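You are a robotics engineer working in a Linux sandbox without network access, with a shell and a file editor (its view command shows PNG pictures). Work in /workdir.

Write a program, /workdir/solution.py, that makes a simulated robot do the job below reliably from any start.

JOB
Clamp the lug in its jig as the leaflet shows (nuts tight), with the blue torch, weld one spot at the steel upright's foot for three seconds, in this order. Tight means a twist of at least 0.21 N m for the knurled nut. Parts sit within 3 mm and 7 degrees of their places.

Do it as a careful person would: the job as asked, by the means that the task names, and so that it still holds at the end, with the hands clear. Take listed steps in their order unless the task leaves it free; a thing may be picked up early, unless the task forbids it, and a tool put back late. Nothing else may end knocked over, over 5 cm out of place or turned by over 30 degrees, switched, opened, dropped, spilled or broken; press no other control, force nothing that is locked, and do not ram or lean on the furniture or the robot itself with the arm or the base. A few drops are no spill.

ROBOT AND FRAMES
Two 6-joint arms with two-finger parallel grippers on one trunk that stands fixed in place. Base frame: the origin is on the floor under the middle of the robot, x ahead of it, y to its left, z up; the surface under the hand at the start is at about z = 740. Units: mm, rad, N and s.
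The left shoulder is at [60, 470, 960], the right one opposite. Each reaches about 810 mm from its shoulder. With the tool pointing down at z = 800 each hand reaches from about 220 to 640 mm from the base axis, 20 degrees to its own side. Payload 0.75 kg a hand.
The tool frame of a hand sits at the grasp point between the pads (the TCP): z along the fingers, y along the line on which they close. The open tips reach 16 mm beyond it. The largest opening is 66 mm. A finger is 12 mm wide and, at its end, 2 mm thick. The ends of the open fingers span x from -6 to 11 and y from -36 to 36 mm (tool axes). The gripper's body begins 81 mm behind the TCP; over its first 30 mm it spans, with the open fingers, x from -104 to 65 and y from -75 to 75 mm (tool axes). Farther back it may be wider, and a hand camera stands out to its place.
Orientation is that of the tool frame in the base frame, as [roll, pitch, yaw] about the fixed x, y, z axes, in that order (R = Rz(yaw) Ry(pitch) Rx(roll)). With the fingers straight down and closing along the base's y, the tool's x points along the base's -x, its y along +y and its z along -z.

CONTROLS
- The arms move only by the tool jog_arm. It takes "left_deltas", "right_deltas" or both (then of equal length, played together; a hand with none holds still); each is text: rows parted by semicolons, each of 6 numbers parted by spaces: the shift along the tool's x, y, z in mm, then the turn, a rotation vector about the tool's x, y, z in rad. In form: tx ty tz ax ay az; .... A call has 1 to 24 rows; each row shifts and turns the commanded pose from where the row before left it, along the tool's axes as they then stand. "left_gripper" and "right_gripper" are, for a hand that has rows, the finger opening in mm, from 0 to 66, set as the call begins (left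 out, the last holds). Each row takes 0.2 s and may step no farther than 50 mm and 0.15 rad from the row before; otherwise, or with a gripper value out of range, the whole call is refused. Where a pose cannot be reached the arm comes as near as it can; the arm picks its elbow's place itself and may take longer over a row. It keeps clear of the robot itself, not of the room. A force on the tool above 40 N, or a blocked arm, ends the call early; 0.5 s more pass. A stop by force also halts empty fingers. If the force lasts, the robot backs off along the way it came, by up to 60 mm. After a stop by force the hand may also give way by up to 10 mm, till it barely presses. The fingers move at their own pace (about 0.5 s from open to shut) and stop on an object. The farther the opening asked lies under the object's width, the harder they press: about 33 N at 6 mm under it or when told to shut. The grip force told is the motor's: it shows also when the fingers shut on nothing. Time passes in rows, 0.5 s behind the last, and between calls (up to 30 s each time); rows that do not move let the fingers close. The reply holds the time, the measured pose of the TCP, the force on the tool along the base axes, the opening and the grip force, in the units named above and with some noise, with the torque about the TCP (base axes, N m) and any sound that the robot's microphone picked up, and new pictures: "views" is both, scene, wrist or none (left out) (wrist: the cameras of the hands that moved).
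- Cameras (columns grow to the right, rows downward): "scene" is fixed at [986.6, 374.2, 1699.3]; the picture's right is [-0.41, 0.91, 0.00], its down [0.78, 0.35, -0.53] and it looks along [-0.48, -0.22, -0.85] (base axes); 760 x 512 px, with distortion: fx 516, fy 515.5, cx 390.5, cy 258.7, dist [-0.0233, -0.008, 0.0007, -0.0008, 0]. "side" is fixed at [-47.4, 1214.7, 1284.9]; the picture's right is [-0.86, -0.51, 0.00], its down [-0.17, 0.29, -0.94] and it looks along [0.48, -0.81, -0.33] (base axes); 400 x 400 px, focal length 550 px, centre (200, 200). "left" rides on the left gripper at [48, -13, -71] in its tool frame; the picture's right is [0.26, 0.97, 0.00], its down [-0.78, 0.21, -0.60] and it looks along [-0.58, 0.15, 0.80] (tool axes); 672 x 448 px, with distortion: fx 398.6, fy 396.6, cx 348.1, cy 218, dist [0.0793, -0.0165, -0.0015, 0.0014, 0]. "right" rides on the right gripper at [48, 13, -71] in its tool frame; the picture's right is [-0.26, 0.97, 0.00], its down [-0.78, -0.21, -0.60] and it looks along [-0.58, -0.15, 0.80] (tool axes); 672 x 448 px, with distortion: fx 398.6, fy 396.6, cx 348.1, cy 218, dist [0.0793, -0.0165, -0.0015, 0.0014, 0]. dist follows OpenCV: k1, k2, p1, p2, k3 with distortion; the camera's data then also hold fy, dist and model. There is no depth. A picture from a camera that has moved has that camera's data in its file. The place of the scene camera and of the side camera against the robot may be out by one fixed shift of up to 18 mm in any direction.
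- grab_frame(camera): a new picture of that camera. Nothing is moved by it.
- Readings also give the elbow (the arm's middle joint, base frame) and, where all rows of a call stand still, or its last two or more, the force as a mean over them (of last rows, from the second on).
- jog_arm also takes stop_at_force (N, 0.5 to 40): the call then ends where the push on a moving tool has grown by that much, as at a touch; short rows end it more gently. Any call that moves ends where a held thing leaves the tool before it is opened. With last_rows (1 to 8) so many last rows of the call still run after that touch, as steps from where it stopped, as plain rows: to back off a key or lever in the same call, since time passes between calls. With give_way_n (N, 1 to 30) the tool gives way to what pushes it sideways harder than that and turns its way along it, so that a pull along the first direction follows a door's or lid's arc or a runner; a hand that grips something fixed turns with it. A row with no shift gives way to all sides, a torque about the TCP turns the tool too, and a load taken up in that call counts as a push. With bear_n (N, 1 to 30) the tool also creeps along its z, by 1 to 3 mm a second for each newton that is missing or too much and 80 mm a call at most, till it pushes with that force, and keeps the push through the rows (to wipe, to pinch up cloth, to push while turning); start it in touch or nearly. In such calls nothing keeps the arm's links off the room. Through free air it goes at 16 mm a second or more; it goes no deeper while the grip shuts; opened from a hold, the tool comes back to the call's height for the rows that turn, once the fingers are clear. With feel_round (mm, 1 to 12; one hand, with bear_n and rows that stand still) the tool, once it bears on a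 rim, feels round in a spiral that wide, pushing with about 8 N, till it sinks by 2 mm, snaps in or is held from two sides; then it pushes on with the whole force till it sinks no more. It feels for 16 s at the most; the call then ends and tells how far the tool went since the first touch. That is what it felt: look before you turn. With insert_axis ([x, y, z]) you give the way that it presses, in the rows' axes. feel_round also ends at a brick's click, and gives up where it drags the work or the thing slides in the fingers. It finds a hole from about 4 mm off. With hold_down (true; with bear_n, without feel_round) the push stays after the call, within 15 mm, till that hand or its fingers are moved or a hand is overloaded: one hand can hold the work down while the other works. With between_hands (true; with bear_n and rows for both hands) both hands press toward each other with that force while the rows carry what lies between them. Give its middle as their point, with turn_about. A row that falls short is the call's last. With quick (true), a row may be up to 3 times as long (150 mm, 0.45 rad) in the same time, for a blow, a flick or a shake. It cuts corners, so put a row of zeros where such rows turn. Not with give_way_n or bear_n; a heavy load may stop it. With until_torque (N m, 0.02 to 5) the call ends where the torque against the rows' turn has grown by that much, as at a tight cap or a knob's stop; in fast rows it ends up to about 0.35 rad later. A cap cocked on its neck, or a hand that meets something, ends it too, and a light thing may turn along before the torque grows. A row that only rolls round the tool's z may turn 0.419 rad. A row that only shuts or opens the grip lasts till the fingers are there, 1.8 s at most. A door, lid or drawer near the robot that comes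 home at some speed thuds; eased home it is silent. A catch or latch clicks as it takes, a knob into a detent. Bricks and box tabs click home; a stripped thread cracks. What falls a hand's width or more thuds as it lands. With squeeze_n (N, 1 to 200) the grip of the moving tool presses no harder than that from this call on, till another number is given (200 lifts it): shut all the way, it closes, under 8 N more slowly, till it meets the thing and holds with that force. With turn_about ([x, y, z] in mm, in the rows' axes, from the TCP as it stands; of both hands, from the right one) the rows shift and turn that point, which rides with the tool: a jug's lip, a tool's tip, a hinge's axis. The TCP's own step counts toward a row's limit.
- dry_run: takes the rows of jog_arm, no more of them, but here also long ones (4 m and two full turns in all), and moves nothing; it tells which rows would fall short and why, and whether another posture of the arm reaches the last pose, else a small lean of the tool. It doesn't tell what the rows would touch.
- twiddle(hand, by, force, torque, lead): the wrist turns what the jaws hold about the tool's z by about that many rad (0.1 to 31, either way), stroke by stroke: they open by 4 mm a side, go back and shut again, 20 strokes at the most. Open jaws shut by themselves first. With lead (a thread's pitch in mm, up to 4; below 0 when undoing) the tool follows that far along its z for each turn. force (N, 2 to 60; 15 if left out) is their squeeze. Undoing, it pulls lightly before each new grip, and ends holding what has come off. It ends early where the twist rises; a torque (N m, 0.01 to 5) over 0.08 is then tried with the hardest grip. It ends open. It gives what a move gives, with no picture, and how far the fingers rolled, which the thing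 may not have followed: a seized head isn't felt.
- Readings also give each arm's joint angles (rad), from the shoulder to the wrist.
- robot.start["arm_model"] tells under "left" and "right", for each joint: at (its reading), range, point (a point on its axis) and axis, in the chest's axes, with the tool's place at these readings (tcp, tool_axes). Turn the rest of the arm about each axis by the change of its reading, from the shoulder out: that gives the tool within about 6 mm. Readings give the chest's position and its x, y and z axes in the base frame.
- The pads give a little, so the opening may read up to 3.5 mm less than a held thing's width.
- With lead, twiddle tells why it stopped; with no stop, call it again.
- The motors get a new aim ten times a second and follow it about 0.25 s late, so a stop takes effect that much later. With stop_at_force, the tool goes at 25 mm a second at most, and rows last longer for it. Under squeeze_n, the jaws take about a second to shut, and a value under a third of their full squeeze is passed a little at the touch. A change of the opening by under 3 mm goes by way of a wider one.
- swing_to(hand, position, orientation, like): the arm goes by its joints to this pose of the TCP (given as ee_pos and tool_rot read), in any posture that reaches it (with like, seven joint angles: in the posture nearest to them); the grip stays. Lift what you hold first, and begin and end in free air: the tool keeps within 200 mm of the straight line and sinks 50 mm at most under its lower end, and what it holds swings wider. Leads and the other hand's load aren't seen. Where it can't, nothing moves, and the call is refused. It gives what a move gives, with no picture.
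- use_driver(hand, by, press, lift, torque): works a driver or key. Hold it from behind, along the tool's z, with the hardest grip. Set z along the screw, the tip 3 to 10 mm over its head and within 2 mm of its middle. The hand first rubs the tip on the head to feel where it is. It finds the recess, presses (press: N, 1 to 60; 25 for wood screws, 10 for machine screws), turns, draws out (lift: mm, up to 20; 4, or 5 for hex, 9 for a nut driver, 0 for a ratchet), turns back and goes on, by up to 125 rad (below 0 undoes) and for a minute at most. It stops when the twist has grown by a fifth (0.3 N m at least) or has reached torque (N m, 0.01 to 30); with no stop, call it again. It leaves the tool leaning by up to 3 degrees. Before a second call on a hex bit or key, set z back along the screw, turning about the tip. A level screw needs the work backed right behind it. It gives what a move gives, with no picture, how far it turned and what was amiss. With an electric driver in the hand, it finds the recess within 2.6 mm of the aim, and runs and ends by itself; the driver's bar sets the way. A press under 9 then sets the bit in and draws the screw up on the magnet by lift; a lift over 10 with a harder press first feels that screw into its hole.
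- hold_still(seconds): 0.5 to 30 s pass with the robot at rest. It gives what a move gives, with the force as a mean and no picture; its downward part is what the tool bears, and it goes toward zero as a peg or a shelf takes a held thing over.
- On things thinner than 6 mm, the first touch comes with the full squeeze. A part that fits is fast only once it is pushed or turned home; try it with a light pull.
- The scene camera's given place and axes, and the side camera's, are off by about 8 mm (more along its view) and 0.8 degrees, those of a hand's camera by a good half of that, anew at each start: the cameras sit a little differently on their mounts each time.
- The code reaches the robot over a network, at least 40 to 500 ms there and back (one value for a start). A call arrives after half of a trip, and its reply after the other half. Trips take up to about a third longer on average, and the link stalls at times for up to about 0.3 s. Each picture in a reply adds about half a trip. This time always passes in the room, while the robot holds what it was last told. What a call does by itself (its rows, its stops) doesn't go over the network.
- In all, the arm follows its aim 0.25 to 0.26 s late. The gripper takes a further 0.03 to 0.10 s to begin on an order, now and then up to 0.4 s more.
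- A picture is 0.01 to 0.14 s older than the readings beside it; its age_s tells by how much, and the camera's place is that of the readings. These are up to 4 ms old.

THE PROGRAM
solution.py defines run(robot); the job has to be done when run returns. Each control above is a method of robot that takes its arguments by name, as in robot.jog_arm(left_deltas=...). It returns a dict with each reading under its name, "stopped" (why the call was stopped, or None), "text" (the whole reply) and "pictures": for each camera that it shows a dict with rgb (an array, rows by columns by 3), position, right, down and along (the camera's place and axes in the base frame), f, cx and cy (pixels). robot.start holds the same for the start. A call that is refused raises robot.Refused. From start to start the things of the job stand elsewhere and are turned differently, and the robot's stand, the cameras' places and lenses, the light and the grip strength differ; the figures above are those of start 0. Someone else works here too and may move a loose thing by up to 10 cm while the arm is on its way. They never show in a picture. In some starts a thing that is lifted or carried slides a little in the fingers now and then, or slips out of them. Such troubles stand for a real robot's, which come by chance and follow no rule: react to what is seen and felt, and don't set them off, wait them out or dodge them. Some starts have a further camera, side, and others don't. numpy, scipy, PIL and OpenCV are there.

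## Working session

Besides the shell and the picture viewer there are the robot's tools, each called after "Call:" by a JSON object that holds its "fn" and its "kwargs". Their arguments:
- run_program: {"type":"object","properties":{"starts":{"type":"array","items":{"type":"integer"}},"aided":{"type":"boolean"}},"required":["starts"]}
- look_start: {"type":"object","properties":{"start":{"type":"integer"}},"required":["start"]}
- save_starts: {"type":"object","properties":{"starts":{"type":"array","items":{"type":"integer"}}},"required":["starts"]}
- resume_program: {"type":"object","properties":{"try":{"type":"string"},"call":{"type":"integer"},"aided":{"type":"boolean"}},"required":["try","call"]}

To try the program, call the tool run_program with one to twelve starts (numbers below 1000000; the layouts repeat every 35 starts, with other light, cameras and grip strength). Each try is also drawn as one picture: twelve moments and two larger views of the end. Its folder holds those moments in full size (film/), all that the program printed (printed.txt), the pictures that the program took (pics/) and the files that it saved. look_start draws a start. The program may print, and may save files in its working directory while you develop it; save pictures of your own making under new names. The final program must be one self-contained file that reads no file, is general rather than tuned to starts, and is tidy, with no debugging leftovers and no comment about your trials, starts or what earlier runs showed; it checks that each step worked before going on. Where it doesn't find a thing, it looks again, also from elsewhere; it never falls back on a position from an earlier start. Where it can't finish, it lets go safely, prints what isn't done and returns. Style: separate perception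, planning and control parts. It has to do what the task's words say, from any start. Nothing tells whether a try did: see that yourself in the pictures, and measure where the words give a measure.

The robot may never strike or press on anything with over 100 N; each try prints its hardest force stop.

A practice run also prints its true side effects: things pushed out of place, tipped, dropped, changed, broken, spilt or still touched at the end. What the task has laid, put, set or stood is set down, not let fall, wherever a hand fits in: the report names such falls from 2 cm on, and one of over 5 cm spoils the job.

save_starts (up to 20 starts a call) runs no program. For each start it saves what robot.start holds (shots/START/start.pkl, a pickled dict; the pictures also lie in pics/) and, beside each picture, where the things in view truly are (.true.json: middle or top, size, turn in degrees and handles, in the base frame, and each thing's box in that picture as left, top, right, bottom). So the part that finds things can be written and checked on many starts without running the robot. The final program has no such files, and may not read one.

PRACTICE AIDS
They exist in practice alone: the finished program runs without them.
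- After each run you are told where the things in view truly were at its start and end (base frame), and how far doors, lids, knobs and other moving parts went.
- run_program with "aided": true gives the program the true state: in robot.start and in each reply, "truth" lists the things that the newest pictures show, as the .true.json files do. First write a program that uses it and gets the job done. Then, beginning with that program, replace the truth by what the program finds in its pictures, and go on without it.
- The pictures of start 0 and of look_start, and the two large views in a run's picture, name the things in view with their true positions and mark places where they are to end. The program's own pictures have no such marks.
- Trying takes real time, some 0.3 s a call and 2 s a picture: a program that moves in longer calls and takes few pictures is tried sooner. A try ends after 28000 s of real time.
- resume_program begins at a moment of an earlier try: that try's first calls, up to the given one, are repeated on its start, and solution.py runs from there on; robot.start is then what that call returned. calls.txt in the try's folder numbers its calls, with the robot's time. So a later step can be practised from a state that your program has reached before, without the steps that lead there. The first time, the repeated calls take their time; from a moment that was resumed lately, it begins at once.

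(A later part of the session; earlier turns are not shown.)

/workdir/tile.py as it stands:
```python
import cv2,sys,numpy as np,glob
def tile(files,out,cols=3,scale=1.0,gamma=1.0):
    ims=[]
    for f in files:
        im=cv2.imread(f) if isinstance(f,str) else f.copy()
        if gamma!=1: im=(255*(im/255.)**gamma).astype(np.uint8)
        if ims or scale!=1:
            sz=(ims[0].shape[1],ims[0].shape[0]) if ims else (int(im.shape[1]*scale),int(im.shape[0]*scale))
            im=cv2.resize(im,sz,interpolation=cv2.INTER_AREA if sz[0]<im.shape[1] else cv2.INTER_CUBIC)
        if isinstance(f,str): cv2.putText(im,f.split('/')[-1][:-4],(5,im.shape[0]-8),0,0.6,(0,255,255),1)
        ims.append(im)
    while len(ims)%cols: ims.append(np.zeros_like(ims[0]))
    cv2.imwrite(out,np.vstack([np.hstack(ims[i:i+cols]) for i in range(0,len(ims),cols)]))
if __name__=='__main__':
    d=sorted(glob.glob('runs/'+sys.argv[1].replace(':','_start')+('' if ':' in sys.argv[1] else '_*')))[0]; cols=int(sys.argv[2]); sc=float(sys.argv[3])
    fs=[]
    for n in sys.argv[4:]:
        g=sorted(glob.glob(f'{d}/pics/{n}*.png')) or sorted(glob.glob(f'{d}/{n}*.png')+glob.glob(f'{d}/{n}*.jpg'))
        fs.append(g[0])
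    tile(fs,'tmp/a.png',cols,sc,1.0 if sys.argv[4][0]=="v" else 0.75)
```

```bash
cd /workdir; cat src/a_geom.py; sed -n 1,140p src/b_shapes.py; cat tmp/w.py; cat exp/main.py; cat build.py
```

```text
"""Clamps the lug in its jig and tacks the upright's foot.

The world's origin lies on the table under the middle of the jig, with x along the jig and away from the robot.
"""
import contextlib
import functools
import itertools
from dataclasses import dataclass

import cv2
import numpy as np
from scipy.linalg import block_diag, cho_factor, cho_solve
from scipy.spatial import ConvexHull
from scipy.spatial.transform import Rotation

CHANCE = np.random.default_rng(0)


# ======================================================================================
# Geometry: poses are 4 x 4 matrices, lengths are in mm
# ======================================================================================

def pose(position=(0, 0, 0), rotation=None):
    """One pose, or an array of them for an array of positions."""
    T = np.zeros(np.shape(position)[:-1] + (4, 4)) + np.eye(4)
    T[..., :3, 3] = position
    if rotation is not None:
        T[..., :3, :3] = rotation
    return T


def shift(x=0.0, y=0.0, z=0.0):
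    return pose((x, y, z))


def turns(axis, angles):
    """Rotation matrices about the x (0), y (1) or z (2) axis, for one angle in rad or an array of them."""
    i, j = (axis + 1) % 3, (axis + 2) % 3
    R = np.zeros(np.shape(angles) + (3, 3))
    R[..., axis, axis] = 1
    R[..., i, i] = R[..., j, j] = np.cos(angles)
    R[..., j, i] = np.sin(angles)
    R[..., i, j] = -R[..., j, i]
    return R


def turn(axis, degrees):
    return pose(np.zeros(np.shape(degrees) + (3,)), turns(axis, np.radians(degrees)))


rx, ry, rz = (functools.partial(turn, axis) for axis in range(3))


def inv(T):
    return pose(-T[:3, :3].T @ T[:3, 3], T[:3, :3].T)


def apply(T, points):
    return np.asarray(points, float) @ T[:3, :3].T + T[:3, 3]


def apply_each(poses, points):
    return points @ np.swapaxes(poses[..., :3, :3], -1, -2) + poses[..., None, :3, 3]


def to_step(T):
    """A pose as six numbers: its shift and its rotation vector."""
    return np.r_[T[:3, 3], Rotation.from_matrix(T[:3, :3]).as_rotvec()]


def from_step(step):
    step = np.asarray(step, float)
    return pose(step[..., :3], Rotation.from_rotvec(step[..., 3:]).as_matrix())


def apart(A, B):
    """The distance (mm) and the angle (degrees) between two poses."""
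    step = to_step(inv(A) @ B)
    return np.linalg.norm(step[:3]), np.degrees(np.linalg.norm(step[3:]))


def bearing(vector):
    return np.degrees(np.arctan2(vector[1], vector[0]))


def wrap(degrees):
    return (degrees + 180.0) % 360.0 - 180.0


def unit(vectors):
    vectors = np.asarray(vectors, float)
    return vectors / np.maximum(np.linalg.norm(vectors, axis=-1, keepdims=True), 1e-9)


def spread(mm, degrees):
    """Six standard deviations of a pose; each argument is one number or three."""
    return np.r_[np.ones(3) * mm, np.radians(np.ones(3) * degrees)]


def rectangle(x, y, length, width):
    return np.array([[-1, -1], [1, -1], [1, 1], [-1, 1]]) * [length / 2, width / 2] + [x, y]


def circle(x, y, diameter, sides=24, phase=0.0):
    a = np.radians(phase) + np.arange(sides) * 2 * np.pi / sides
    return np.c_[np.cos(a), np.sin(a)] * diameter / 2 + [x, y]


class Prism:
    """An anticlockwise outline with holes, drawn out from z0 to z1 in the frame `place`."""

    CELL = 0.25

    def __init__(self, outline, z0, z1, holes=(), place=np.eye(4), top=1.0, foot=1.0, sides=1.0):
        self.rings = [np.asarray(outline, float)] + [np.asarray(h, float)[::-1] for h in holes]
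        self.place, self.hull = place, ConvexHull(self.rings[0]).equations
        self.trust = (top, foot, sides)
        self.low = np.r_[self.rings[0].min(0), z0]
        self.high = np.r_[self.rings[0].max(0), z1]
        size = np.ceil((self.high - self.low)[1::-1] / self.CELL).astype(int) + 1
        filled = np.zeros(size, np.uint8)
        cv2.fillPoly(filled, [np.round((r - self.low[:2]) / self.CELL).astype(np.int32) for r in self.rings], 1)
        self.filled = cv2.erode(filled, np.ones((3, 3), np.uint8), borderValue=0) > 0

    def edges(self):
        """Rows of: start, end, the two faces' normals, whether it is only a contour, and its weight."""
        rows, up = [], np.array([0.0, 0.0, 1.0])
        top, foot, sides = self.trust
        for ring in self.rings:
            corners = np.c_[ring, np.zeros(len(ring))]
            normals = np.cross(unit(np.roll(corners, -1, 0) - corners), up)
            for a, b, n, before in zip(corners, np.roll(corners, -1, 0), normals, np.roll(normals, 1, 0)):
                low, high = up * self.low[2], up * self.high[2]
                rows.append(np.r_[a + high, b + high, n, up, 0, top])
                rows.append(np.r_[a + low, b + low, n, -up, 0, foot])
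                rows.append(np.r_[a + low, a + high, n, before, n @ before > 0.95, sides])
        rows = np.array([row for row in rows if row[13] > 0]).reshape(-1, 14)
        for k in range(0, 12, 3):
            rows[:, k:k + 3] = rows[:, k:k + 3] @ self.place[:3, :3].T + self.place[:3, 3] * (k < 6)
        return rows

    def holds(self, points):
        """Which points (in the prism's own frame) lie in its material."""
        inside = np.all((points > self.low + 0.1) & (points < self.high - 0.1), axis=-1)
        cells = np.round((points[inside][:, :2] - self.low[:2]) / self.CELL).astype(int)
        inside[inside] = self.filled[cells[:, 1], cells[:, 0]]
        return inside

    def distance(self, points):
        """About how far points (in the prism's own frame) lie outside the prism's hull."""
        aside = (points[:, :2] @ self.hull[:, :2].T + self.hull[:, 2]).max(1)
        beyond = np.maximum(self.low[2] - points[:, 2], points[:, 2] - self.high[2])
        return np.hypot(aside.clip(0), beyond.clip(0)) + np.maximum(aside, beyond).clip(None, 0)

    def hides(self, eye, points):
        """Which points the prism hides from the eye."""
        back = inv(self.place)
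        eye, points = apply(back, eye), apply(back, points)
        ways = eye - points + 1e-9
        a, b = (self.low - points) / ways, (self.high - points) / ways
        first, last = np.minimum(a, b).max(1).clip(0), np.maximum(a, b).min(1).clip(None, 1)
        hidden = last > first + 1e-4
        if hidden.any():
            t = first[hidden, None] + (last - first)[hidden, None] * np.linspace(0.03, 0.97, 14)
            hidden[hidden] = self.holds(points[hidden, None] + t[..., None] * ways[hidden, None]).any(1)
        return hidden


class Shape:
    """A rigid thing made of prisms, and of lines that show from every side."""

    def __init__(self, *prisms, lines=()):
        self.prisms = prisms
        self.edges = np.vstack([p.edges() for p in prisms] + [np.r_[a, b, 0, 0, 1, 0, 0, -1, 0, 1] for a, b in lines])
        self.corners = np.unique(self.edges[:, :6].reshape(-1, 3), axis=0)
        self.corners = self.corners[ConvexHull(self.corners).vertices]
        self.size = np.linalg.norm(self.corners, axis=1).max()
        self.middle = (self.corners.min(0) + self.corners.max(0)) / 2
        self.radius = np.linalg.norm(self.corners - self.middle, axis=1).max()

    def resting(self, attitude):
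        """The pose with this attitude in which the shape touches the table, with its middle over the origin."""
        return shift(*-apply(attitude, self.middle)[:2], -apply(attitude, self.corners)[:, 2].min()) @ attitude

# ======================================================================================
# The things of the job. Each frame has z up and its origin on the face that the thing rests on.
# ======================================================================================

JIG_TOP = 20.0
PLATE_TOP = JIG_TOP + 8.0
STUD_X, STUD_TOP = 73.7, JIG_TOP + 27.5
NOZZLE = shift(84) @ ry(135) @ shift(z=71.5)  # the nozzle's mouth on the torch, with z pointing out of it
CRADLE = shift(z=76)  # the torch in its stand


def block(x, y, length, width, z0, z1, **trust):
    return Prism(rectangle(x, y, length, width), z0, z1, **trust)


def peg(x, y, diameter, flat, z0, z1):
    """A pin whose chamfer leaves a flat top."""
    return [Prism(circle(x, y, diameter), z0, z1 - 0.8, top=0, foot=0.3, sides=0.6),
            Prism(circle(x, y, flat), z1 - 0.8, z1, foot=0, sides=0)]


def jig_shape():
    prisms = [block(0, 0, 249.6, 129.6, 0, JIG_TOP - 0.9, foot=0.4)]
    for end in (-1, 1):
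        prisms += peg(48 * end, -19, 7.6, 6.2, JIG_TOP, JIG_TOP + 7)
        prisms += peg(STUD_X * end, 0, 7.7, 6.4, JIG_TOP, STUD_TOP)
        prisms += peg(98 * end, 0, 5.9, 4.8, PLATE_TOP, JIG_TOP + 18.7)
        prisms += [block(98 * end, 0, 23.0, 25.2, JIG_TOP, PLATE_TOP - 0.2, foot=0.4)]
        prisms += [Prism(circle(112.3 * end, y, 10.2), JIG_TOP, JIG_TOP + 3.6, top=0.5, foot=0, sides=0)
                   for y in (-52.4, 52.4)]
    return Shape(*prisms)


def board_shape():
    return Shape(block(0, 0, 190, 190, 0, 7.7), block(0, 45, 190, 80, 7.7, 16.2),
                 *[block(x, -50, 8, 70, 7.7, 20, top=0.5, foot=0.3) for x in (-35, 35)])


def plate_shape():
    holes = [circle(x, -19, 8.6) for x in (-48, 48)] + [rectangle(x, 12, 6.6, 16.6) for x in (-25, 25)]
    return Shape(Prism(rectangle(0, 0, 120, 58), 0, 8, holes + [rectangle(0, -6, 40.6, 6.6)], foot=0.5))


def gusset_shape():
    outline = [(-15, 0), (-8, 0), (-8, -7.4), (8, -7.4), (8, 0), (15, 0), (15, 9.8), (-5, 36.2), (-15, 36.2)]
    return Shape(Prism(outline, -3, 3, place=rz(90) @ rx(90)))


def upright_shape():
    arc = np.radians(np.linspace(21, 159, 13))
    side = np.array([(20, -7.4), (20, 0), (35, 0), (35, 11.8)])
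    outline = np.vstack([side, 21.8 * np.c_[np.cos(arc), np.sin(arc)] + [0, 42.4], side[::-1] * [-1, 1]])
    return Shape(Prism(outline, -3, 3, [circle(0, 43.2, 16.3)], rx(90)))


def torch_shape():
    """The torch's origin lies on the handle's axis under the trigger, and x points to the nozzle."""
    def rounded(size, radius):
        return np.vstack([circle(x, y, 2 * radius, phase=180 + 90 * k)[:7]
                          for k, (x, y) in enumerate(rectangle(0, 0, size - 2 * radius, size - 2 * radius))])
    return Shape(Prism(rounded(32, 8.6), -107, 15, place=ry(90), top=0, foot=0),
                 Prism(rounded(24, 4), -112, 20, place=ry(90), top=0.3, foot=0.3, sides=0),
                 block(0, 0, 35.3, 15.6, 16, 22.4, sides=0),
                 Prism(circle(0, 0, 18), -141, -113, place=ry(90), top=0, foot=0, sides=0),
                 Prism(circle(0, 0, 21.8), 21, 37.6, place=ry(90), foot=0),
                 Prism(circle(0, 0, 11.8), 37.6, 80, place=ry(90), top=0),
                 Prism(circle(0, 0, 17.9), -44, -14, place=NOZZLE, top=0),
                 Prism(circle(0, 0, 13.9), -3, 0, place=NOZZLE, foot=0))


def stand_shape():
    side = np.array([(22, 4.7), (22, 62), (28.4, 76.4), (24.2, 76.4), (17.5, 62), (17.5, 60)])
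    fork = np.vstack([side, side[::-1] * [-1, 1]])
    return Shape(block(-41.5, 0, 137.6, 68.6, 0, 4.7, foot=0.5),
                 *[Prism(fork, x - 4, x + 4, place=rz(90) @ rx(90), top=0.5, foot=0.5) for x in (-92.2, 10.8)])


@dataclass(eq=False)
class Pinch:
    """A way to hold a thing: the fingertips meet along the y axis of a frame, and come from its upper half."""
    frame: np.ndarray
    width: float
    cost: float = 0.0


@dataclass(eq=False)
class Kind:
    name: str
    shape: Shape
    tint: tuple = None  # the logarithms of red over green and of green over blue
    pinches: tuple = ()
    rests: tuple = (shift(),)  # the attitudes in which it stays on a table, the upright one first
    twins: tuple = (shift(),)  # turns that leave it the same
    entry: float = 0.0  # how high above its seat it meets its pins or its slot
    caught: float = 0.0  # from what height on these guide it
    depth: float = 0.0  # to what height it sinks by itself
    aside: float = 0.0  # how far along y it keeps off its neighbours on the way down


JIG = Kind("jig", jig_shape())
STAND = Kind("stand", stand_shape())
BOARD = Kind("board", board_shape(), tint=(0.18, 0.29))
PLATE = Kind("plate", plate_shape(), entry=7, caught=6.7, twins=(shift(), shift(z=8) @ ry(180)),
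             pinches=[Pinch(shift(x, 0, 6.5), 58, abs(x) / 30) for x in (0, -25, 25)])
CLAMP = Kind("clamp", Shape(Prism(rectangle(0, 0, 62, 22), 0, 12, [circle(-4, 0, 9), circle(20, 0, 7)])),
             tint=(0.8, 0.1), entry=19.5, caught=11.3, twins=(shift(), shift(z=12) @ rx(180)),
             rests=(shift(), rx(90), ry(90), ry(-90)),
             pinches=[Pinch(shift(x, 0, z), 22, abs(x) / 150) for x, z in ((0, 7), (-12, 9), (-23, 9), (20, 9))]
             + [Pinch(shift(z=7) @ rz(90), 62, 2), Pinch(shift(z=6) @ rx(90), 12)])
NUT = Kind("nut", Shape(Prism(circle(0, 0, 29.0), 6, 18, [circle(0, 0, 9.2)]),
                        Prism(circle(0, 0, 16.4), 0, 6, [circle(0, 0, 9.2)], top=0)),
           tint=(0.16, 0.66), entry=8, caught=7, depth=6, twins=rz(np.arange(0, 360, 15)),
           rests=(shift(), ry(90), ry(180), ry(44)),
           pinches=[Pinch(shift(z=10.5) @ rx(side), 29.5) for side in (0, 180)])
UPRIGHT = Kind("upright", upright_shape(), entry=7.3, caught=4, aside=-4,
               twins=(shift(), rz(180)), rests=(shift(), rx(90)),
               pinches=[Pinch(shift(z=56), 6), Pinch(shift(0, 0.9, 48) @ rz(90), 46, 4),
                        Pinch(shift(0, 3.6, 46) @ rz(90), 46, 4.1)])
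GUSSET = Kind("gusset", gusset_shape(), entry=7.3, caught=4, aside=9, rests=(shift(), ry(90), ry(-90), rx(90)),
              pinches=[Pinch(shift(0, -3, 16) @ rz(90), 6)]
              + [Pinch(shift(x, 0, 5), 30, 4 + abs(x) / 30) for x in (-3.6, -0.9, 0.9, 3.6)])
TORCH = Kind("torch", torch_shape(), tint=(-0.32, -0.46), entry=17, pinches=[Pinch(shift(-45, 0, -5), 32)])

# What stands together at the start. The first of each set is found by its colour, which lies around the set's origin.
SETS = {BOARD: [(BOARD, shift()), (PLATE, shift(0, -50, 20)), (UPRIGHT, shift(-60, 45, 16.6) @ rz(90)),
                (GUSSET, shift(0, 45.5, 16.6)), (GUSSET, shift(60, 45.5, 16.6))],
        TORCH: [(TORCH, shift(45) @ CRADLE), (STAND, shift(45))],
        CLAMP: [(CLAMP, shift())],
        NUT: [(NUT, shift())]}

# The leaflet: each part and its seat on the jig, in order.
LEAFLET = [(PLATE, shift(z=JIG_TOP)),
           (CLAMP, shift(STUD_X + 4, 0, PLATE_TOP)), (CLAMP, rz(180) @ shift(STUD_X + 4, 0, PLATE_TOP)),
           (NUT, shift(STUD_X, 0, PLATE_TOP + 12)), (NUT, shift(-STUD_X, 0, PLATE_TOP + 12)),
           (UPRIGHT, shift(0, -6, PLATE_TOP)),
           (GUSSET, shift(25, 12.3, PLATE_TOP)), (GUSSET, shift(-25, 12.3, PLATE_TOP))]
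CORNER = np.array([0.0, -9.0, PLATE_TOP])  # the upright's foot, on the side without gussets

from al import *
for n in (34,15,2,0,3,14,19):
    b,P,J=fake(n); torch,=b.loose(TORCH)
    b.things=[b.jig]+[Thing(k,Frame(s)) for k,s in LEAFLET]+b.loose(STAND)
    pinch,=TORCH.pinches; other,holder=P.arms
    hl=[(l,f) for l in (0,15,30,45) for f in (0,1) if not (f and l>30)]
    holds=np.array([pinch.frame@hand_at(0,l,f) for l,f in hl])
    sl=[(h,c,f) for h in (-130,-115,-100,-85,-70) for c in (0,12) for f in (0,1)]
    squeezes=np.array([shift(4,0,1)@rx(c)@rz(h)@rx(90)@hand_at(0,90,f) for h,c,f in sl]); cs=np.array([s[1] for s in sl])
    print(n,J)
    for pitch in (0,15,30):
      for yaw in range(20,91,10):
        row=''
        for roll in range(-10,51,10):
            place=pose(CORNER)@rz(yaw)@ry(pitch)@rx(roll)@pose(-apply(NOZZLE,(0,0,STANDOFF)))
            reach=np.minimum(holder.calibration.margin(place@holds,torch.place@holds)[:,None],other.calibration.margin(place@squeezes,backed(place@squeezes,70)))
            balls=[arm_balls(arm,arm.calibration.rough_joints(place@g)[0],gap) for arm,g,gap in ((holder,holds,32),(other,squeezes,OPEN))]
            room=np.minimum(room_between(balls[0][:,None],balls[1][None])/14,clearance(place@squeezes,OPEN,b.things)/25)
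            ease=np.minimum(reach/0.25,room).clip(0,0.99)
            row+=' %d%d'%(10*ease[:,cs==0].max(),10*ease.max())
        if row.strip(' 0'): print('  p%2d y%2d'%(pitch,yaw),row.replace('0','.'))

def begin(r):
    global JIG_AT
    if STATE: job=restore(STATE); JIG_AT=job.jig_at
    else:
        job=Job(r); to=[t for t in r.start.get('truth',[]) if t['name']=='blue torch']; job.done=[]
        JIG_AT=job.jig_at=np.array([round((to[0]['centre'][0]-465)/50)*50+445,round(to[0]['centre'][1],-1)+280,740]) if to else None
        job.survey(); checkpoint('survey',job)
    if 'trouble' in STATE_NAME:
        job.free_hands(); job.find_again(job.at_work); checkpoint('recovered',job)
    return job
def do(job,ks):
    for k in ks:
        if k not in job.done:
            name,step=job.steps()[k]; job.persist(step); job.done.append(k); checkpoint('step%d'%k,job)
def body(job):
    do(job,range(13)); job.free_hands(); print('ALL DONE')
def run(robot):
    global STATE,STATE_NAME
    _,N0,STATE_NAME,STATE=min(STATES+[(0,0,'',None)],key=lambda s:abs(s[0]-robot.start['time']))
    r=Rec(robot,N0)
    try: body(begin(r))
    except Exception: traceback.print_exc(file=sys.stdout)
    finally: r.save(); print('\n'*1500+' '*600)
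"""python3 build.py [exp/file.py] [run:start call]  -> solution.py (debug);  python3 build.py final"""
import sys,glob,base64,zlib,re
import os
a=sys.argv[1:]
src=''.join(open(f).read() for f in sorted(glob.glob('src/[a-z]_*.py')))
if a[:1]==['final']:
    src=''.join(l for l in src.splitlines(True) if '#DBG' not in l)
    src=re.sub(r'\n{4,}','\n\n\n',src).rstrip()+'\n'
else:
    src+=open('dbg/rec.py').read(); states=[]
    for r,n in zip(a[1::2],a[2::2]):
        n=int(n); d='runs/'+r.replace(':','_start'); d=d if os.path.isdir(d) else glob.glob(d+'_*')[0]; f=sorted(glob.glob(d+f'/state_{n:04d}_*.pkl'),key=os.path.getmtime)[-1]; print(f)
        t=[float(l.split()[1]) for l in open(d+'/calls.txt') if l.split()[:1]==[str(n)]][0]
        states.append((t,n,f,base64.b64encode(zlib.compress(open(f,'rb').read())).decode()))
    src+=f'STATES={states!r}\n'+(open('exp/main.py').read() if a[0].startswith('exp/m_') else '')+open(a[0]).read()
compile(src,'solution.py','exec'); open('solution.py','w').write(src); print(len(src.splitlines()),'lines')
```

```bash
cd /workdir; time python3 - < tmp/w.py 2>&1 | head -150; cat dbg/rec.py; cat al.py; cat sub.py
```

```text
34 [445.  20. 740.]
  p 0 y20  .. .. .. .5 35 58 77
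  p 0 y30  .. .. .. .2 .3 .8 79
  p 0 y40  .. .. .. .. .3 29 99
  p 0 y50  .. .. .. .. 18 99 99
  p 0 y60  .. .. .. .5 18 79 99
  p 0 y70  .. .. .2 19 99 88 57
  p 0 y80  .. .. .5 55 44 47 66
  p 0 y90  .. .. .5 37 56 44 15
  p15 y20  .. .. .1 .8 49 99 99
  p15 y30  .. .. .. .2 .8 89 99
  p15 y40  .. .. .. .. 27 79 89
  p15 y50  .. .. .. .4 24 79 99
  p15 y60  .. .. .. .9 99 99 99
  p15 y70  .. .. .. 19 99 99 79
  p15 y80  .. .. .4 49 99 99 99
  p15 y90  .. .. 38 69 89 77 55
  p30 y20  .. .. .. .9 69 99 99
  p30 y30  .. .. .. .2 .9 99 99
  p30 y40  .. .. .. .. 19 69 99
  p30 y50  .. .. .. 44 44 49 89
  p30 y60  .. .. .. 33 44 58 69
  p30 y70  .. .. .6 69 99 79 99
  p30 y80  .. .. .5 89 99 99 99
  p30 y90  .. .. 28 89 99 33 ..
15 [445. -30. 740.]
  p 0 y20  .. .. .. .4 34 49 88
  p 0 y30  .. .. .. .2 .4 .9 99
  p 0 y40  .. .. .. .2 49 59 88
  p 0 y50  .. .. .. .. .7 58 66
  p 0 y60  .. .. .. .8 77 55 33
  p 0 y70  .. .. .3 22 .1 .3 11
  p 0 y80  .. .. .1 .3 11 .. ..
  p15 y20  .. .. .1 .8 49 99 99
  p15 y30  .. .. .. .4 48 79 99
  p15 y40  .. .. .. .. 17 79 99
  p15 y50  .. .. .. .6 69 89 88
  p15 y60  .. .. .. .9 99 69 77
  p15 y70  .. .. .. 18 88 66 33
  p15 y80  .. .. 15 45 44 .. .4
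  p15 y90  .. .. .. .4 36 44 22
  p30 y20  .. .. .. .9 69 99 99
  p30 y30  .. .. .. .2 .9 99 99
  p30 y40  .. .. .. 44 49 89 99
  p30 y50  .. .. .. 44 44 49 99
  p30 y60  .. .. .1 35 77 59 99
  p30 y70  .. .. .6 89 99 99 79
  p30 y80  .. .. .5 69 77 44 .8
  p30 y90  .. .. 18 69 89 99 66
2 [445. -80. 740.]
  p 0 y20  .. .. .. .3 .6 49 88
  p 0 y30  .. .. .. .1 .6 66 44
  p 0 y40  .. .. .. .. .6 55 ..
  p 0 y50  .. .. .. .3 33 .. ..
  p 0 y60  .. .. .1 .. .. .. ..
  p15 y20  .. .. .1 .8 49 99 99
  p15 y30  .. .. .1 .6 29 77 66
  p15 y40  .. .. .. .1 19 77 11
  p15 y50  .. .. .2 38 66 44 ..
  p15 y60  .. .. .. .3 44 11 ..
  p15 y70  .. .. .2 .. .. .. ..
  p15 y80  .. .. .. .1 .. .. ..
  p30 y20  .. .. .. .9 89 99 88
  p30 y30  .. .. .. .4 19 99 66
  p30 y40  .. .. .. 44 49 77 66
  p30 y50  .. .. .. 44 66 37 55
  p30 y60  .. .. .9 89 88 26 44
  p30 y70  .. .. .5 22 .. .3 22
  p30 y80  .. .. .4 26 34 .. ..
0 [495.  20. 740.]
  p 0 y20  .. .. .3 .5 37 79 88
  p 0 y30  .. .. .. .5 33 19 99
  p 0 y40  .. .. .. .. 44 79 99
  p 0 y50  .. .. .. .9 99 99 99
  p 0 y60  .. .. .8 68 66 48 66
  p 0 y70  .. .1 .1 .8 66 35 44
  p 0 y80  .. .2 .3 14 34 33 11
  p 0 y90  .. .. .3 12 .. .. ..
  p15 y20  .. .. .5 29 69 99 99
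  p15 y30  .. .. .1 .6 29 99 99
  p15 y40  .. .. .. .. 77 79 99
  p15 y50  .. .. .. 77 77 79 99
  p15 y60  .. .. 12 79 99 99 77
  p15 y70  .. .5 49 99 88 59 77
  p15 y80  .. .1 .3 19 99 77 34
  p15 y90  .. .1 .4 25 33 .. ..
  p30 y20  .. .. .4 29 99 99 99
  p30 y30  .. .. .. .7 59 99 99
  p30 y40  .. .. .. .. .9 99 99
  p30 y50  .. .. .. 44 47 59 99
  p30 y60  .. 11 55 55 44 49 99
  p30 y70  .. 55 77 78 88 69 99
  p30 y80  .6 49 89 99 99 22 ..
  p30 y90  .. .3 .6 .. .. .. ..
3 [495. -30. 740.]
  p 0 y20  .. .. .4 .3 18 79 99
  p 0 y30  .. .. .. .1 26 49 99
  p 0 y40  .. .. .. .4 49 77 44
  p 0 y50  .. .. .2 .6 55 22 ..
  p 0 y60  .. .. .. .5 33 11 ..
  p15 y20  .. .. .5 39 99 99 99
  p15 y30  .. .. .1 .6 29 99 99
  p15 y40  .. .. .. 44 79 78 77
  p15 y50  .. .. .. 77 59 88 44
  p15 y60  .. .. .9 77 55 13 22
  p15 y70  .. .. .1 .6 55 11 ..
  p15 y80  .. .. .1 .. .. .. ..
  p15 y90  .. .. .. .1 .. .. ..
  p30 y20  .. .. .4 29 99 99 99
  p30 y30  .. .. .. .8 69 99 99
  p30 y40  .. .. .. 44 39 99 99
  p30 y50  .. 11 44 44 45 49 88
  p30 y60  .. 11 77 77 45 49 66
  p30 y70  .3 26 59 89 88 27 55
  p30 y80  .. .. .4 .3 22 23 22
  p30 y90  .. .. .4 16 .. .. ..
14 [545.  20. 740.]
  p 0 y20  .. .. .4 .9 59 79 99
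  p 0 y30  .. .. .. .1 16 59 99
  p 0 y40  .. .. .. .3 49 79 88
  p 0 y50  .. .. .. .7 78 66 22
  p 0 y60  .. .. .6 44 15 44 ..
  p 0 y70  .. .. .1 .3 12 .. ..
  p 0 y80  .. .. .. .2 .. .. ..
  p15 y20  .. .. .6 39 99 99 99
  p15 y30  .. .. .2 .9 59 99 99
  p15 y40  .. .. .. .5 69 89 99
  p15 y50  .. .. .. 77 79 68 77
  p15 y60  .. .. 44 48 88 66 33
  p15 y70  .. .4 37 55 22 13 11
  p15 y80  .. .. .3 15 33 .1 ..
  p30 y20  .. .. .8 69 99 99 99
  p30 y30  .. .. .1 .9 99 99 99
  p30 y40  .. .. .. .5 29 99 99
  p30 y50  .. .. .. 44 49 89 99
  p30 y60  .. 55 66 33 33 29 88
  p30 y70  .. 22 35 47 77 .. ..
  p30 y80  .2 .6 48 .. .. .. ..
19 [545. -80. 740.]
  p 0 y20  .. .1 .4 .8 66 33 ..
  p 0 y30  .. .. .2 .1 11 .. ..
  p15 y20  .. .1 .3 .7 57 66 ..
  p15 y30  .. .. .3 .7 55 .. ..
  p15 y40  .. .. .. .2 11 .. ..
  p15 y50  .. .. .1 .. .. .. ..
  p30 y20  .. .. .6 49 99 .. ..
  p30 y30  .. .. .1 .6 55 .. ..
  p30 y40  .. .. .. 46 44 .. ..
import sys, pickle, time, base64, zlib, traceback
np.set_printoptions(precision=2, suppress=True, linewidth=170)
class Rec:
    def __init__(s, robot, n0=0):
        s.r = robot; s.log = []; s.start = robot.start; s.Refused = robot.Refused; s.n = n0; s.wait = 0; s.pics = 0; s.t0 = time.time(); s.add('start', {}, robot.start)
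        global REC; REC = s
    def add(s, n, k, r):
        r = dict(r); r['pictures'] = {c: {a: b for a, b in p.items() if a != 'rgb'} for c, p in r.get('pictures', {}).items()}
        s.pics += len(r['pictures'])
        s.log.append(dict(name=n, args=k, reply=r, n=s.n))
    def __getattr__(s, n):
        def f(**k):
            t = time.time(); r = getattr(s.r, n)(**k); s.wait += time.time() - t; s.n += 1; s.add(n, k, r); s.last = r
            return r
        return f
    def save(s):
        pickle.dump(s.log, open('log.pkl', 'wb'))
        print(f'calls {s.n} pics {s.pics} wait {s.wait:.0f} total {time.time()-s.t0:.0f}')
class _P(pickle.Pickler):
    def persistent_id(s, o):
        if isinstance(o, Rec): return 'REC'
        if isinstance(o, (Shape, Kind, type)):
            for k, v in globals().items():
                if v is o and (isinstance(o, (Shape, Kind)) or o.__module__ == Shape.__module__): return k
class _U(pickle.Unpickler):
    def persistent_load(s, k): return globals().get(k)
def checkpoint(name, state):
    _P(open(f'state_{REC.n:04d}_{name}.pkl', 'wb')).dump(state); print(f'== checkpoint {name} call {REC.n} t={time.time()-REC.t0:.0f}')
def restore(blob):
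    import io
    job = _U(io.BytesIO(zlib.decompress(base64.b64decode(blob)))).load()
    for t in job.bench.things + [a.held for a in job.arms if a.held] + [job.at_work] * bool(job.at_work): t.kind = globals()[t.kind.name.upper()]; t.shape = t.kind.shape
    return job
def six(T):
    s = to_step(T); return np.r_[s[:3], np.degrees(s[3:])]
def deg(s): return np.r_[s[:3], np.degrees(s[3:])]
def show(fit, label):
    if not REC: return
    for i, view in enumerate(fit.views):
        im = (255 * (view.rgb[:, :, ::-1] / 255.) ** 0.75).astype(np.uint8).copy()
        for t in fit.traces:
            if t.view is not view or not len(t.local): continue
            for p, f in zip(view.project(apply(t.body.frame.world, t.local)), t.match(1.0)[1]):
                x, y = int(round(p[0])), int(round(p[1]))
                if 0 <= x < im.shape[1] and 0 <= y < im.shape[0]: im[y, x] = (0, 255, 0) if f > 0.5 else (255, 0, 255)
        cv2.imwrite(f'v{REC.n:04d}{"abc"[i]}_{label}.png', im)
def truth(name):
    for e in REC.log[::-1]:
        out = [(t['centre'], t.get('yaw'), t.get('tilt')) for t in e['reply'].get('truth', []) if name in t['name']]
        if out: return out
REC = None; JIG_AT = None
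QUIET = [0]
def note(*a):
    if QUIET[0]: return
    print(REC.n if REC else '', *[str(x).replace('  ', ' ').replace('  ', ' ') if isinstance(x, np.ndarray) else x for x in a])
def describe(T):
    return 'head %.0f lean %.0f camz %.1f' % (bearing(T[:3, 2]) if T[2, 2] > -.999 else bearing(-T[:3, 0]), np.degrees(np.arccos(np.clip(-T[2, 2], -1, 1))), T[2, 0])
def versus(thing):
    if not REC: return ''
    tr = [t for e in REC.log[-2:] for t in e['reply'].get('truth', []) if t['name'].endswith(thing.kind.name)]
    if not tr or JIG_AT is None: return ''
    t = min(tr, key=lambda t: np.linalg.norm(np.array(t['centre']) - JIG_AT - thing.place[:3, 3]))
    return 'TRUE %s %s %s' % (np.array(t['centre']) - JIG_AT, t.get('yaw'), t.get('tilt'))
from dev import *
from viz import *
from tile import tile
import time
for _f in sorted(glob.glob('/workdir/src/[a-z]_*.py'))+['/workdir/dbg/rec.py']: exec(compile(open(_f).read(),_f,'exec'))
def pic(p):
    p=dict(p); p['rgb']=cv2.imread(p['file'])[:,:,::-1]; return p
def start(s): return pickle.load(open(f'/workdir/shots/{s}/start.pkl','rb'))
def things(s):
    out={}
    for f in sorted(glob.glob(f'/workdir/shots/{s}/pics/*.true.json')):
        for t in json.load(open(f))['things']: out[t['name'],tuple(t['centre'])]=t
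    return list(out.values())
_s=start(0); CAL={h:Calibration(Chain(_s['arm_model'][h],_s['chest position'])) for h in('left','right')}
def state(run,n): 
    return _U(open(glob.glob(rundir(run)+f'/state_{n:04d}_*')[0],'rb')).load()
exec('def adjust'+open('/workdir/ba.py').read().split('def adjust')[1])

class FakeArm:
    def __init__(s,h,origin):
        s.hand=h; s.chain=CAL[h].chain; s.calibration=Calibration(s.chain); s.calibration.origin=np.array(origin,float); s.mount=told_mount(h); s.wanted=np.zeros(6); s.q=s.wanted=rest_posture(s); s.held=None; s.gap=66
def fake(n):
    th=things(n); to=[t for t in th if t['name']=='blue torch'][0]; J=np.array([to['centre'][0]-20,round(to['centre'][1],-1)+280,740]); b=Bench()
    for t in th:
        k={'slotted plate':BOARD,'strap clamp':CLAMP,'knurled nut':NUT,'blue torch':TORCH}.get(t['name'])
        if k:
            T=shift(*(np.array(t['centre'])-J)[:2])@rz(t['yaw'])@{BOARD:shift(0,50),TORCH:rz(180)@shift(-45)}.get(k,np.eye(4)); f=Frame(T); b.things+=[Thing(m,f,l) for m,l in SETS[k]]
    b.surveyed=True
    return b,Planner(b,[FakeArm(h,J) for h in('left','right')]),J
def sub(p,*pairs):
    p='/workdir/src/'+[f for f in __import__('os').listdir('/workdir/src') if f.startswith(p+'_')][0] if len(p)==1 else p
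    s=open(p).read()
    for a,b in zip(pairs[::2],pairs[1::2]):
        assert s.count(a)==1,(s.count(a),a)
        s=s.replace(a,b)
    open(p,'w').write(s)
real	0m7.315s
user	0m6.971s
sys	0m0.532s
```

```bash
cd /workdir; cat src/d_hand.py; cat exp/m_1.py; cat exp/m_2.py | head -80
```

```text
# ======================================================================================
# Perception: the hands in the pictures
# ======================================================================================

PAD = np.array([3.0, 0.0, 14.0])  # where the fingertips pinch, in the tool frame
# Corners of the finger on the tool's +y side, with the gripper shut (tool frame).
FINGER = dict(tip=(8.0, 0.1, 16.8), tip_back=(-1.7, -0.1, 16.3), tip_out=(7.8, 1.8, 17.0), root=(18.3, 6.4, -37.7),
              root_out=(18.1, 23.6, -33.3), root_back=(-22.1, 5.5, -40.7), window=(1.8, 1.9, -0.8),
              window_front=(10.0, 6.4, -43.5), window_back=(-12.3, 5.7, -40.7))
FINGER_LINES = [("tip", "tip_back"), ("tip_back", "root_back"), ("tip", "tip_out"), ("tip_out", "root_out"),
                ("tip", "root"), ("window", "window_front"), ("window", "window_back")]
FINGER_HULLS = [ConvexHull(points).equations for points in (
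    [*FINGER.values(), (-1.7, 1.8, 16.3), (-30, 7.5, -63), (-30, 30, -63), (10, 8, -63), (10, 30, -63)],
    [(x, y, z) for x, z in circle(15.5, -49.0, 19.6, 12) for y in (7.3, 28.0)] + [(18, 6.4, -37), (18, 25, -37)])]
HAND_BODY = np.array([(x, y, z) for y in (0, 22) for x, z in (
    (40, -66), (58, -66), (65, -81), (-65, -88), (-105, -96), (-114, -116), (-35, -200), (35, -200), (35, -140))]
    + [(22, 52, -81), (-35, 52, -81)], float)
HAND_HULLS = FINGER_HULLS + [ConvexHull(HAND_BODY - [0, 15, 0]).equations]


def finger_outline(gap):
    def corner(name, side):
        return (np.array(FINGER[name]) + [0, gap / 2, 0]) * [1, side, 1]
    return Shape(lines=[(corner(a, side), corner(b, side)) for a, b in FINGER_LINES for side in (-1, 1)])


def hand_blocks(eye, rays, tool, gap, hulls):
    """How many times its length each ray goes from the eye before it meets a hand."""
    rays = (rays @ tool[:3, :3]).astype(np.float32)
    depths = np.full(len(rays), View.FAR, np.float32)
    for planes, side in itertools.product(hulls, (-1, 1)):
        origin = apply(inv(tool), eye) * [1, side, 1] - [0, gap / 2, 0]
        enters, leaves = np.zeros(len(rays), np.float32), np.full(len(rays), View.FAR, np.float32)
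        for plane in planes:
            rate = rays @ np.float32(plane[:3] * [1, side, 1]) + 1e-9
            depth = -np.float32(plane[:3] @ origin + plane[3]) / rate
            np.maximum(enters, depth, out=enters, where=rate < 0)
            np.minimum(leaves, depth, out=leaves, where=rate > 0)
        np.minimum(depths, enters, out=depths, where=enters < leaves)
    return depths


def mask_hand(view, tool, gap, hulls):
    """Note in a view where a hand blocks the sight."""
    rows, columns = view.sight.shape
    u, v = np.meshgrid(np.arange(0.5, columns, 2), np.arange(0.5, rows, 2))
    depths = hand_blocks(view.camera[:3, 3], view.rays(np.c_[u.ravel(), v.ravel()]), tool, gap, hulls)
    depths = cv2.resize(depths.reshape(u.shape), (columns, rows), interpolation=cv2.INTER_NEAREST)
    view.sight = np.minimum(view.sight, cv2.erode(depths, np.ones((7, 7), np.uint8)))


def camera_pose(picture):
    u, _, v = np.linalg.svd(np.array([picture["right"], picture["down"], picture["along"]], float).T)
    return pose(picture["position"], u @ v)


def told_mount(hand):
    """Where the readings take a hand's camera to be in the tool frame."""
    side = 1 if hand == "left" else -1
    along = unit([-0.577, 0.153 * side, 0.802])
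    right = unit(np.cross(along, [0, 0, 1]))
    return pose([48, -12.8 * side, -70.5], np.c_[right, np.cross(along, right), along])


def true_mount(picture, hand, gap):
    """Where the camera is in the tool frame, from a picture of the open fingers; and how well that fits."""
    mount = Frame(told_mount(hand), spread([9, 9, 15], 0.4))
    view, fingers = View(picture, mount), Body(finger_outline(gap), Frame(np.eye(4)))
    search([view], [fingers], mount, step_grid([8, 8, 12, 0, 0, 0], [0.7, 0.7, 1.5, 1, 1, 1]), 3)
    support = Fit([view], [fingers], (12, 8, 6, 4, 3, 3)).support()[0]
    return mount.local, support


class Halt(Exception): pass
_cp=checkpoint
def checkpoint(name,job):
    _cp(name,job)
    if name=='run_down': raise Halt
def body(job):
    key=tuple(JIG_AT[:2].astype(int))
    try: do(job,{(445,20):[0,2,4],(495,20):[0,1,3]}.get(key,[0,5,6,7,8,9,10,11,12]))
    except Halt: print('halted')

def nut_exp(job):
    nut=job.at_work; arm,grasps=job.planner.strokes(nut); nut.rest_at(shift(*nut.place[:2,3],40))
    vertical=grasps[0][2,2]<-0.99
    def g(h,z=8,lean=None,fl=None): return nut.place@shift(z=z-8)@rz(h)@grasps[len(grasps)//2]
    def yaw(): return min([t for t in REC.last['truth'] if 'nut' in t['name']],key=lambda t:-t['centre'][2])['yaw']
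    def rep(tag):
        tw=(arm.moment + np.cross(arm.force, arm.tool[:3, :3] @ PAD) / 1000)[2]
        print(REC.n,tag,'yaw',yaw(),'tw %.2f'%tw,'roll %.2f'%-(arm.moment@arm.tool[:3,2]),'dq',(1000*(arm.command-arm.q)).round(0)[3:])
    def short(z,sq,n,k=6,gs=grasps):
        gs=shift(z=z-8)@gs[max(0,len(gs)//2-k//2):][:k]; out=[]
        for _ in range(n):
            tw=job.stroke(arm,nut,gs,sq); out.append('%.2f,%d'%(tw,yaw()))
        print(REC.n,'z',z,'sq',sq,'k',k,*out)
    def turn(a,b,z,step):
        for h in np.arange(a,b,step*np.sign(b-a))[1:]:
            arm.follow([arm.calibration.joints(g(h,z))]*4,free=False); rep('h%g'%h)
    QUIET[0]=1; last=999
    for _ in range(10):
        tw=job.stroke(arm,nut,grasps[len(grasps)//2-6:][:12],5); print(REC.n,'light',yaw(),'%.2f'%tw,'h %.2f'%(job.nut_height(arm,nut)-40)); nut.rest_at(shift(*nut.place[:2,3],40))
        if abs(yaw()-last)<3: break
        last=yaw()
    short(8,0,2); short(8,10,2); short(8,16,2); short(8,22,2); short(8,HARD,4); short(13,HARD,3); short(4.5,HARD,3); short(8,HARD,3,3); short(8,HARD,3,12)
    arm.glide(g(-30),pace=3,opening=44); arm.settle(g(-30),0.7); arm.grip(0,rows=4,squeeze_n=HARD); rep('grip')
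    turn(-30,22,8,3); turn(21,-45,8,3); arm.grip(44)
def torch_exp(job):
    (torch,), (stand,) = job.bench.loose(TORCH), job.bench.loose(STAND)
    move,squeeze=job.planner.weld(torch,0); arm=move.arm; pinch=move.pinch
    print('planned',describe(torch.place@move.grasp))
    def true_torch():
        t=[t for t in REC.last['truth'] if t['name']=='blue torch'][0]; t2=[t for t in REC.last['truth'] if t['name']=='blue torch trigger']
        return np.array(t['centre'])-JIG_AT,t['yaw'],t['tilt'],'expected tilt %.0f'%np.degrees(np.arccos(torch.place[2,2]))
    QUIET[0]=1
    for x,z,lean,fl in ((-45,-4,45,0),(-35,-3,55,0),(-45,-12,0,0),(-45,-10,35,0),(-30,-5,0,0)):
        move.grasp=shift(x,0,z)@hand_at(0,lean,fl)
        print('GRASP',x,z,lean,fl,'margins',arm.calibration.margin(torch.place@move.grasp),arm.calibration.margin(move.goal@move.grasp))
        job.take(move); print(REC.n,' lifted',true_torch(),arm.gap)
        job.bring(move,35,-25); print(REC.n,' there',true_torch())
        REC.hold_still(seconds=5); print(REC.n,' later',true_torch())
        job.bring(Move(0,arm,torch,goal=stand.place@CRADLE),45); print(REC.n,' back',true_torch())
        try: job.hang_up(arm)
        except Trouble as e: print(e); job.free_hands(); job.find_again(torch)
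        print(REC.n,' hung',true_torch(),six(torch.place))
def body(job):
    (nut_exp if 'run_down' in STATE_NAME else torch_exp)(job)
```

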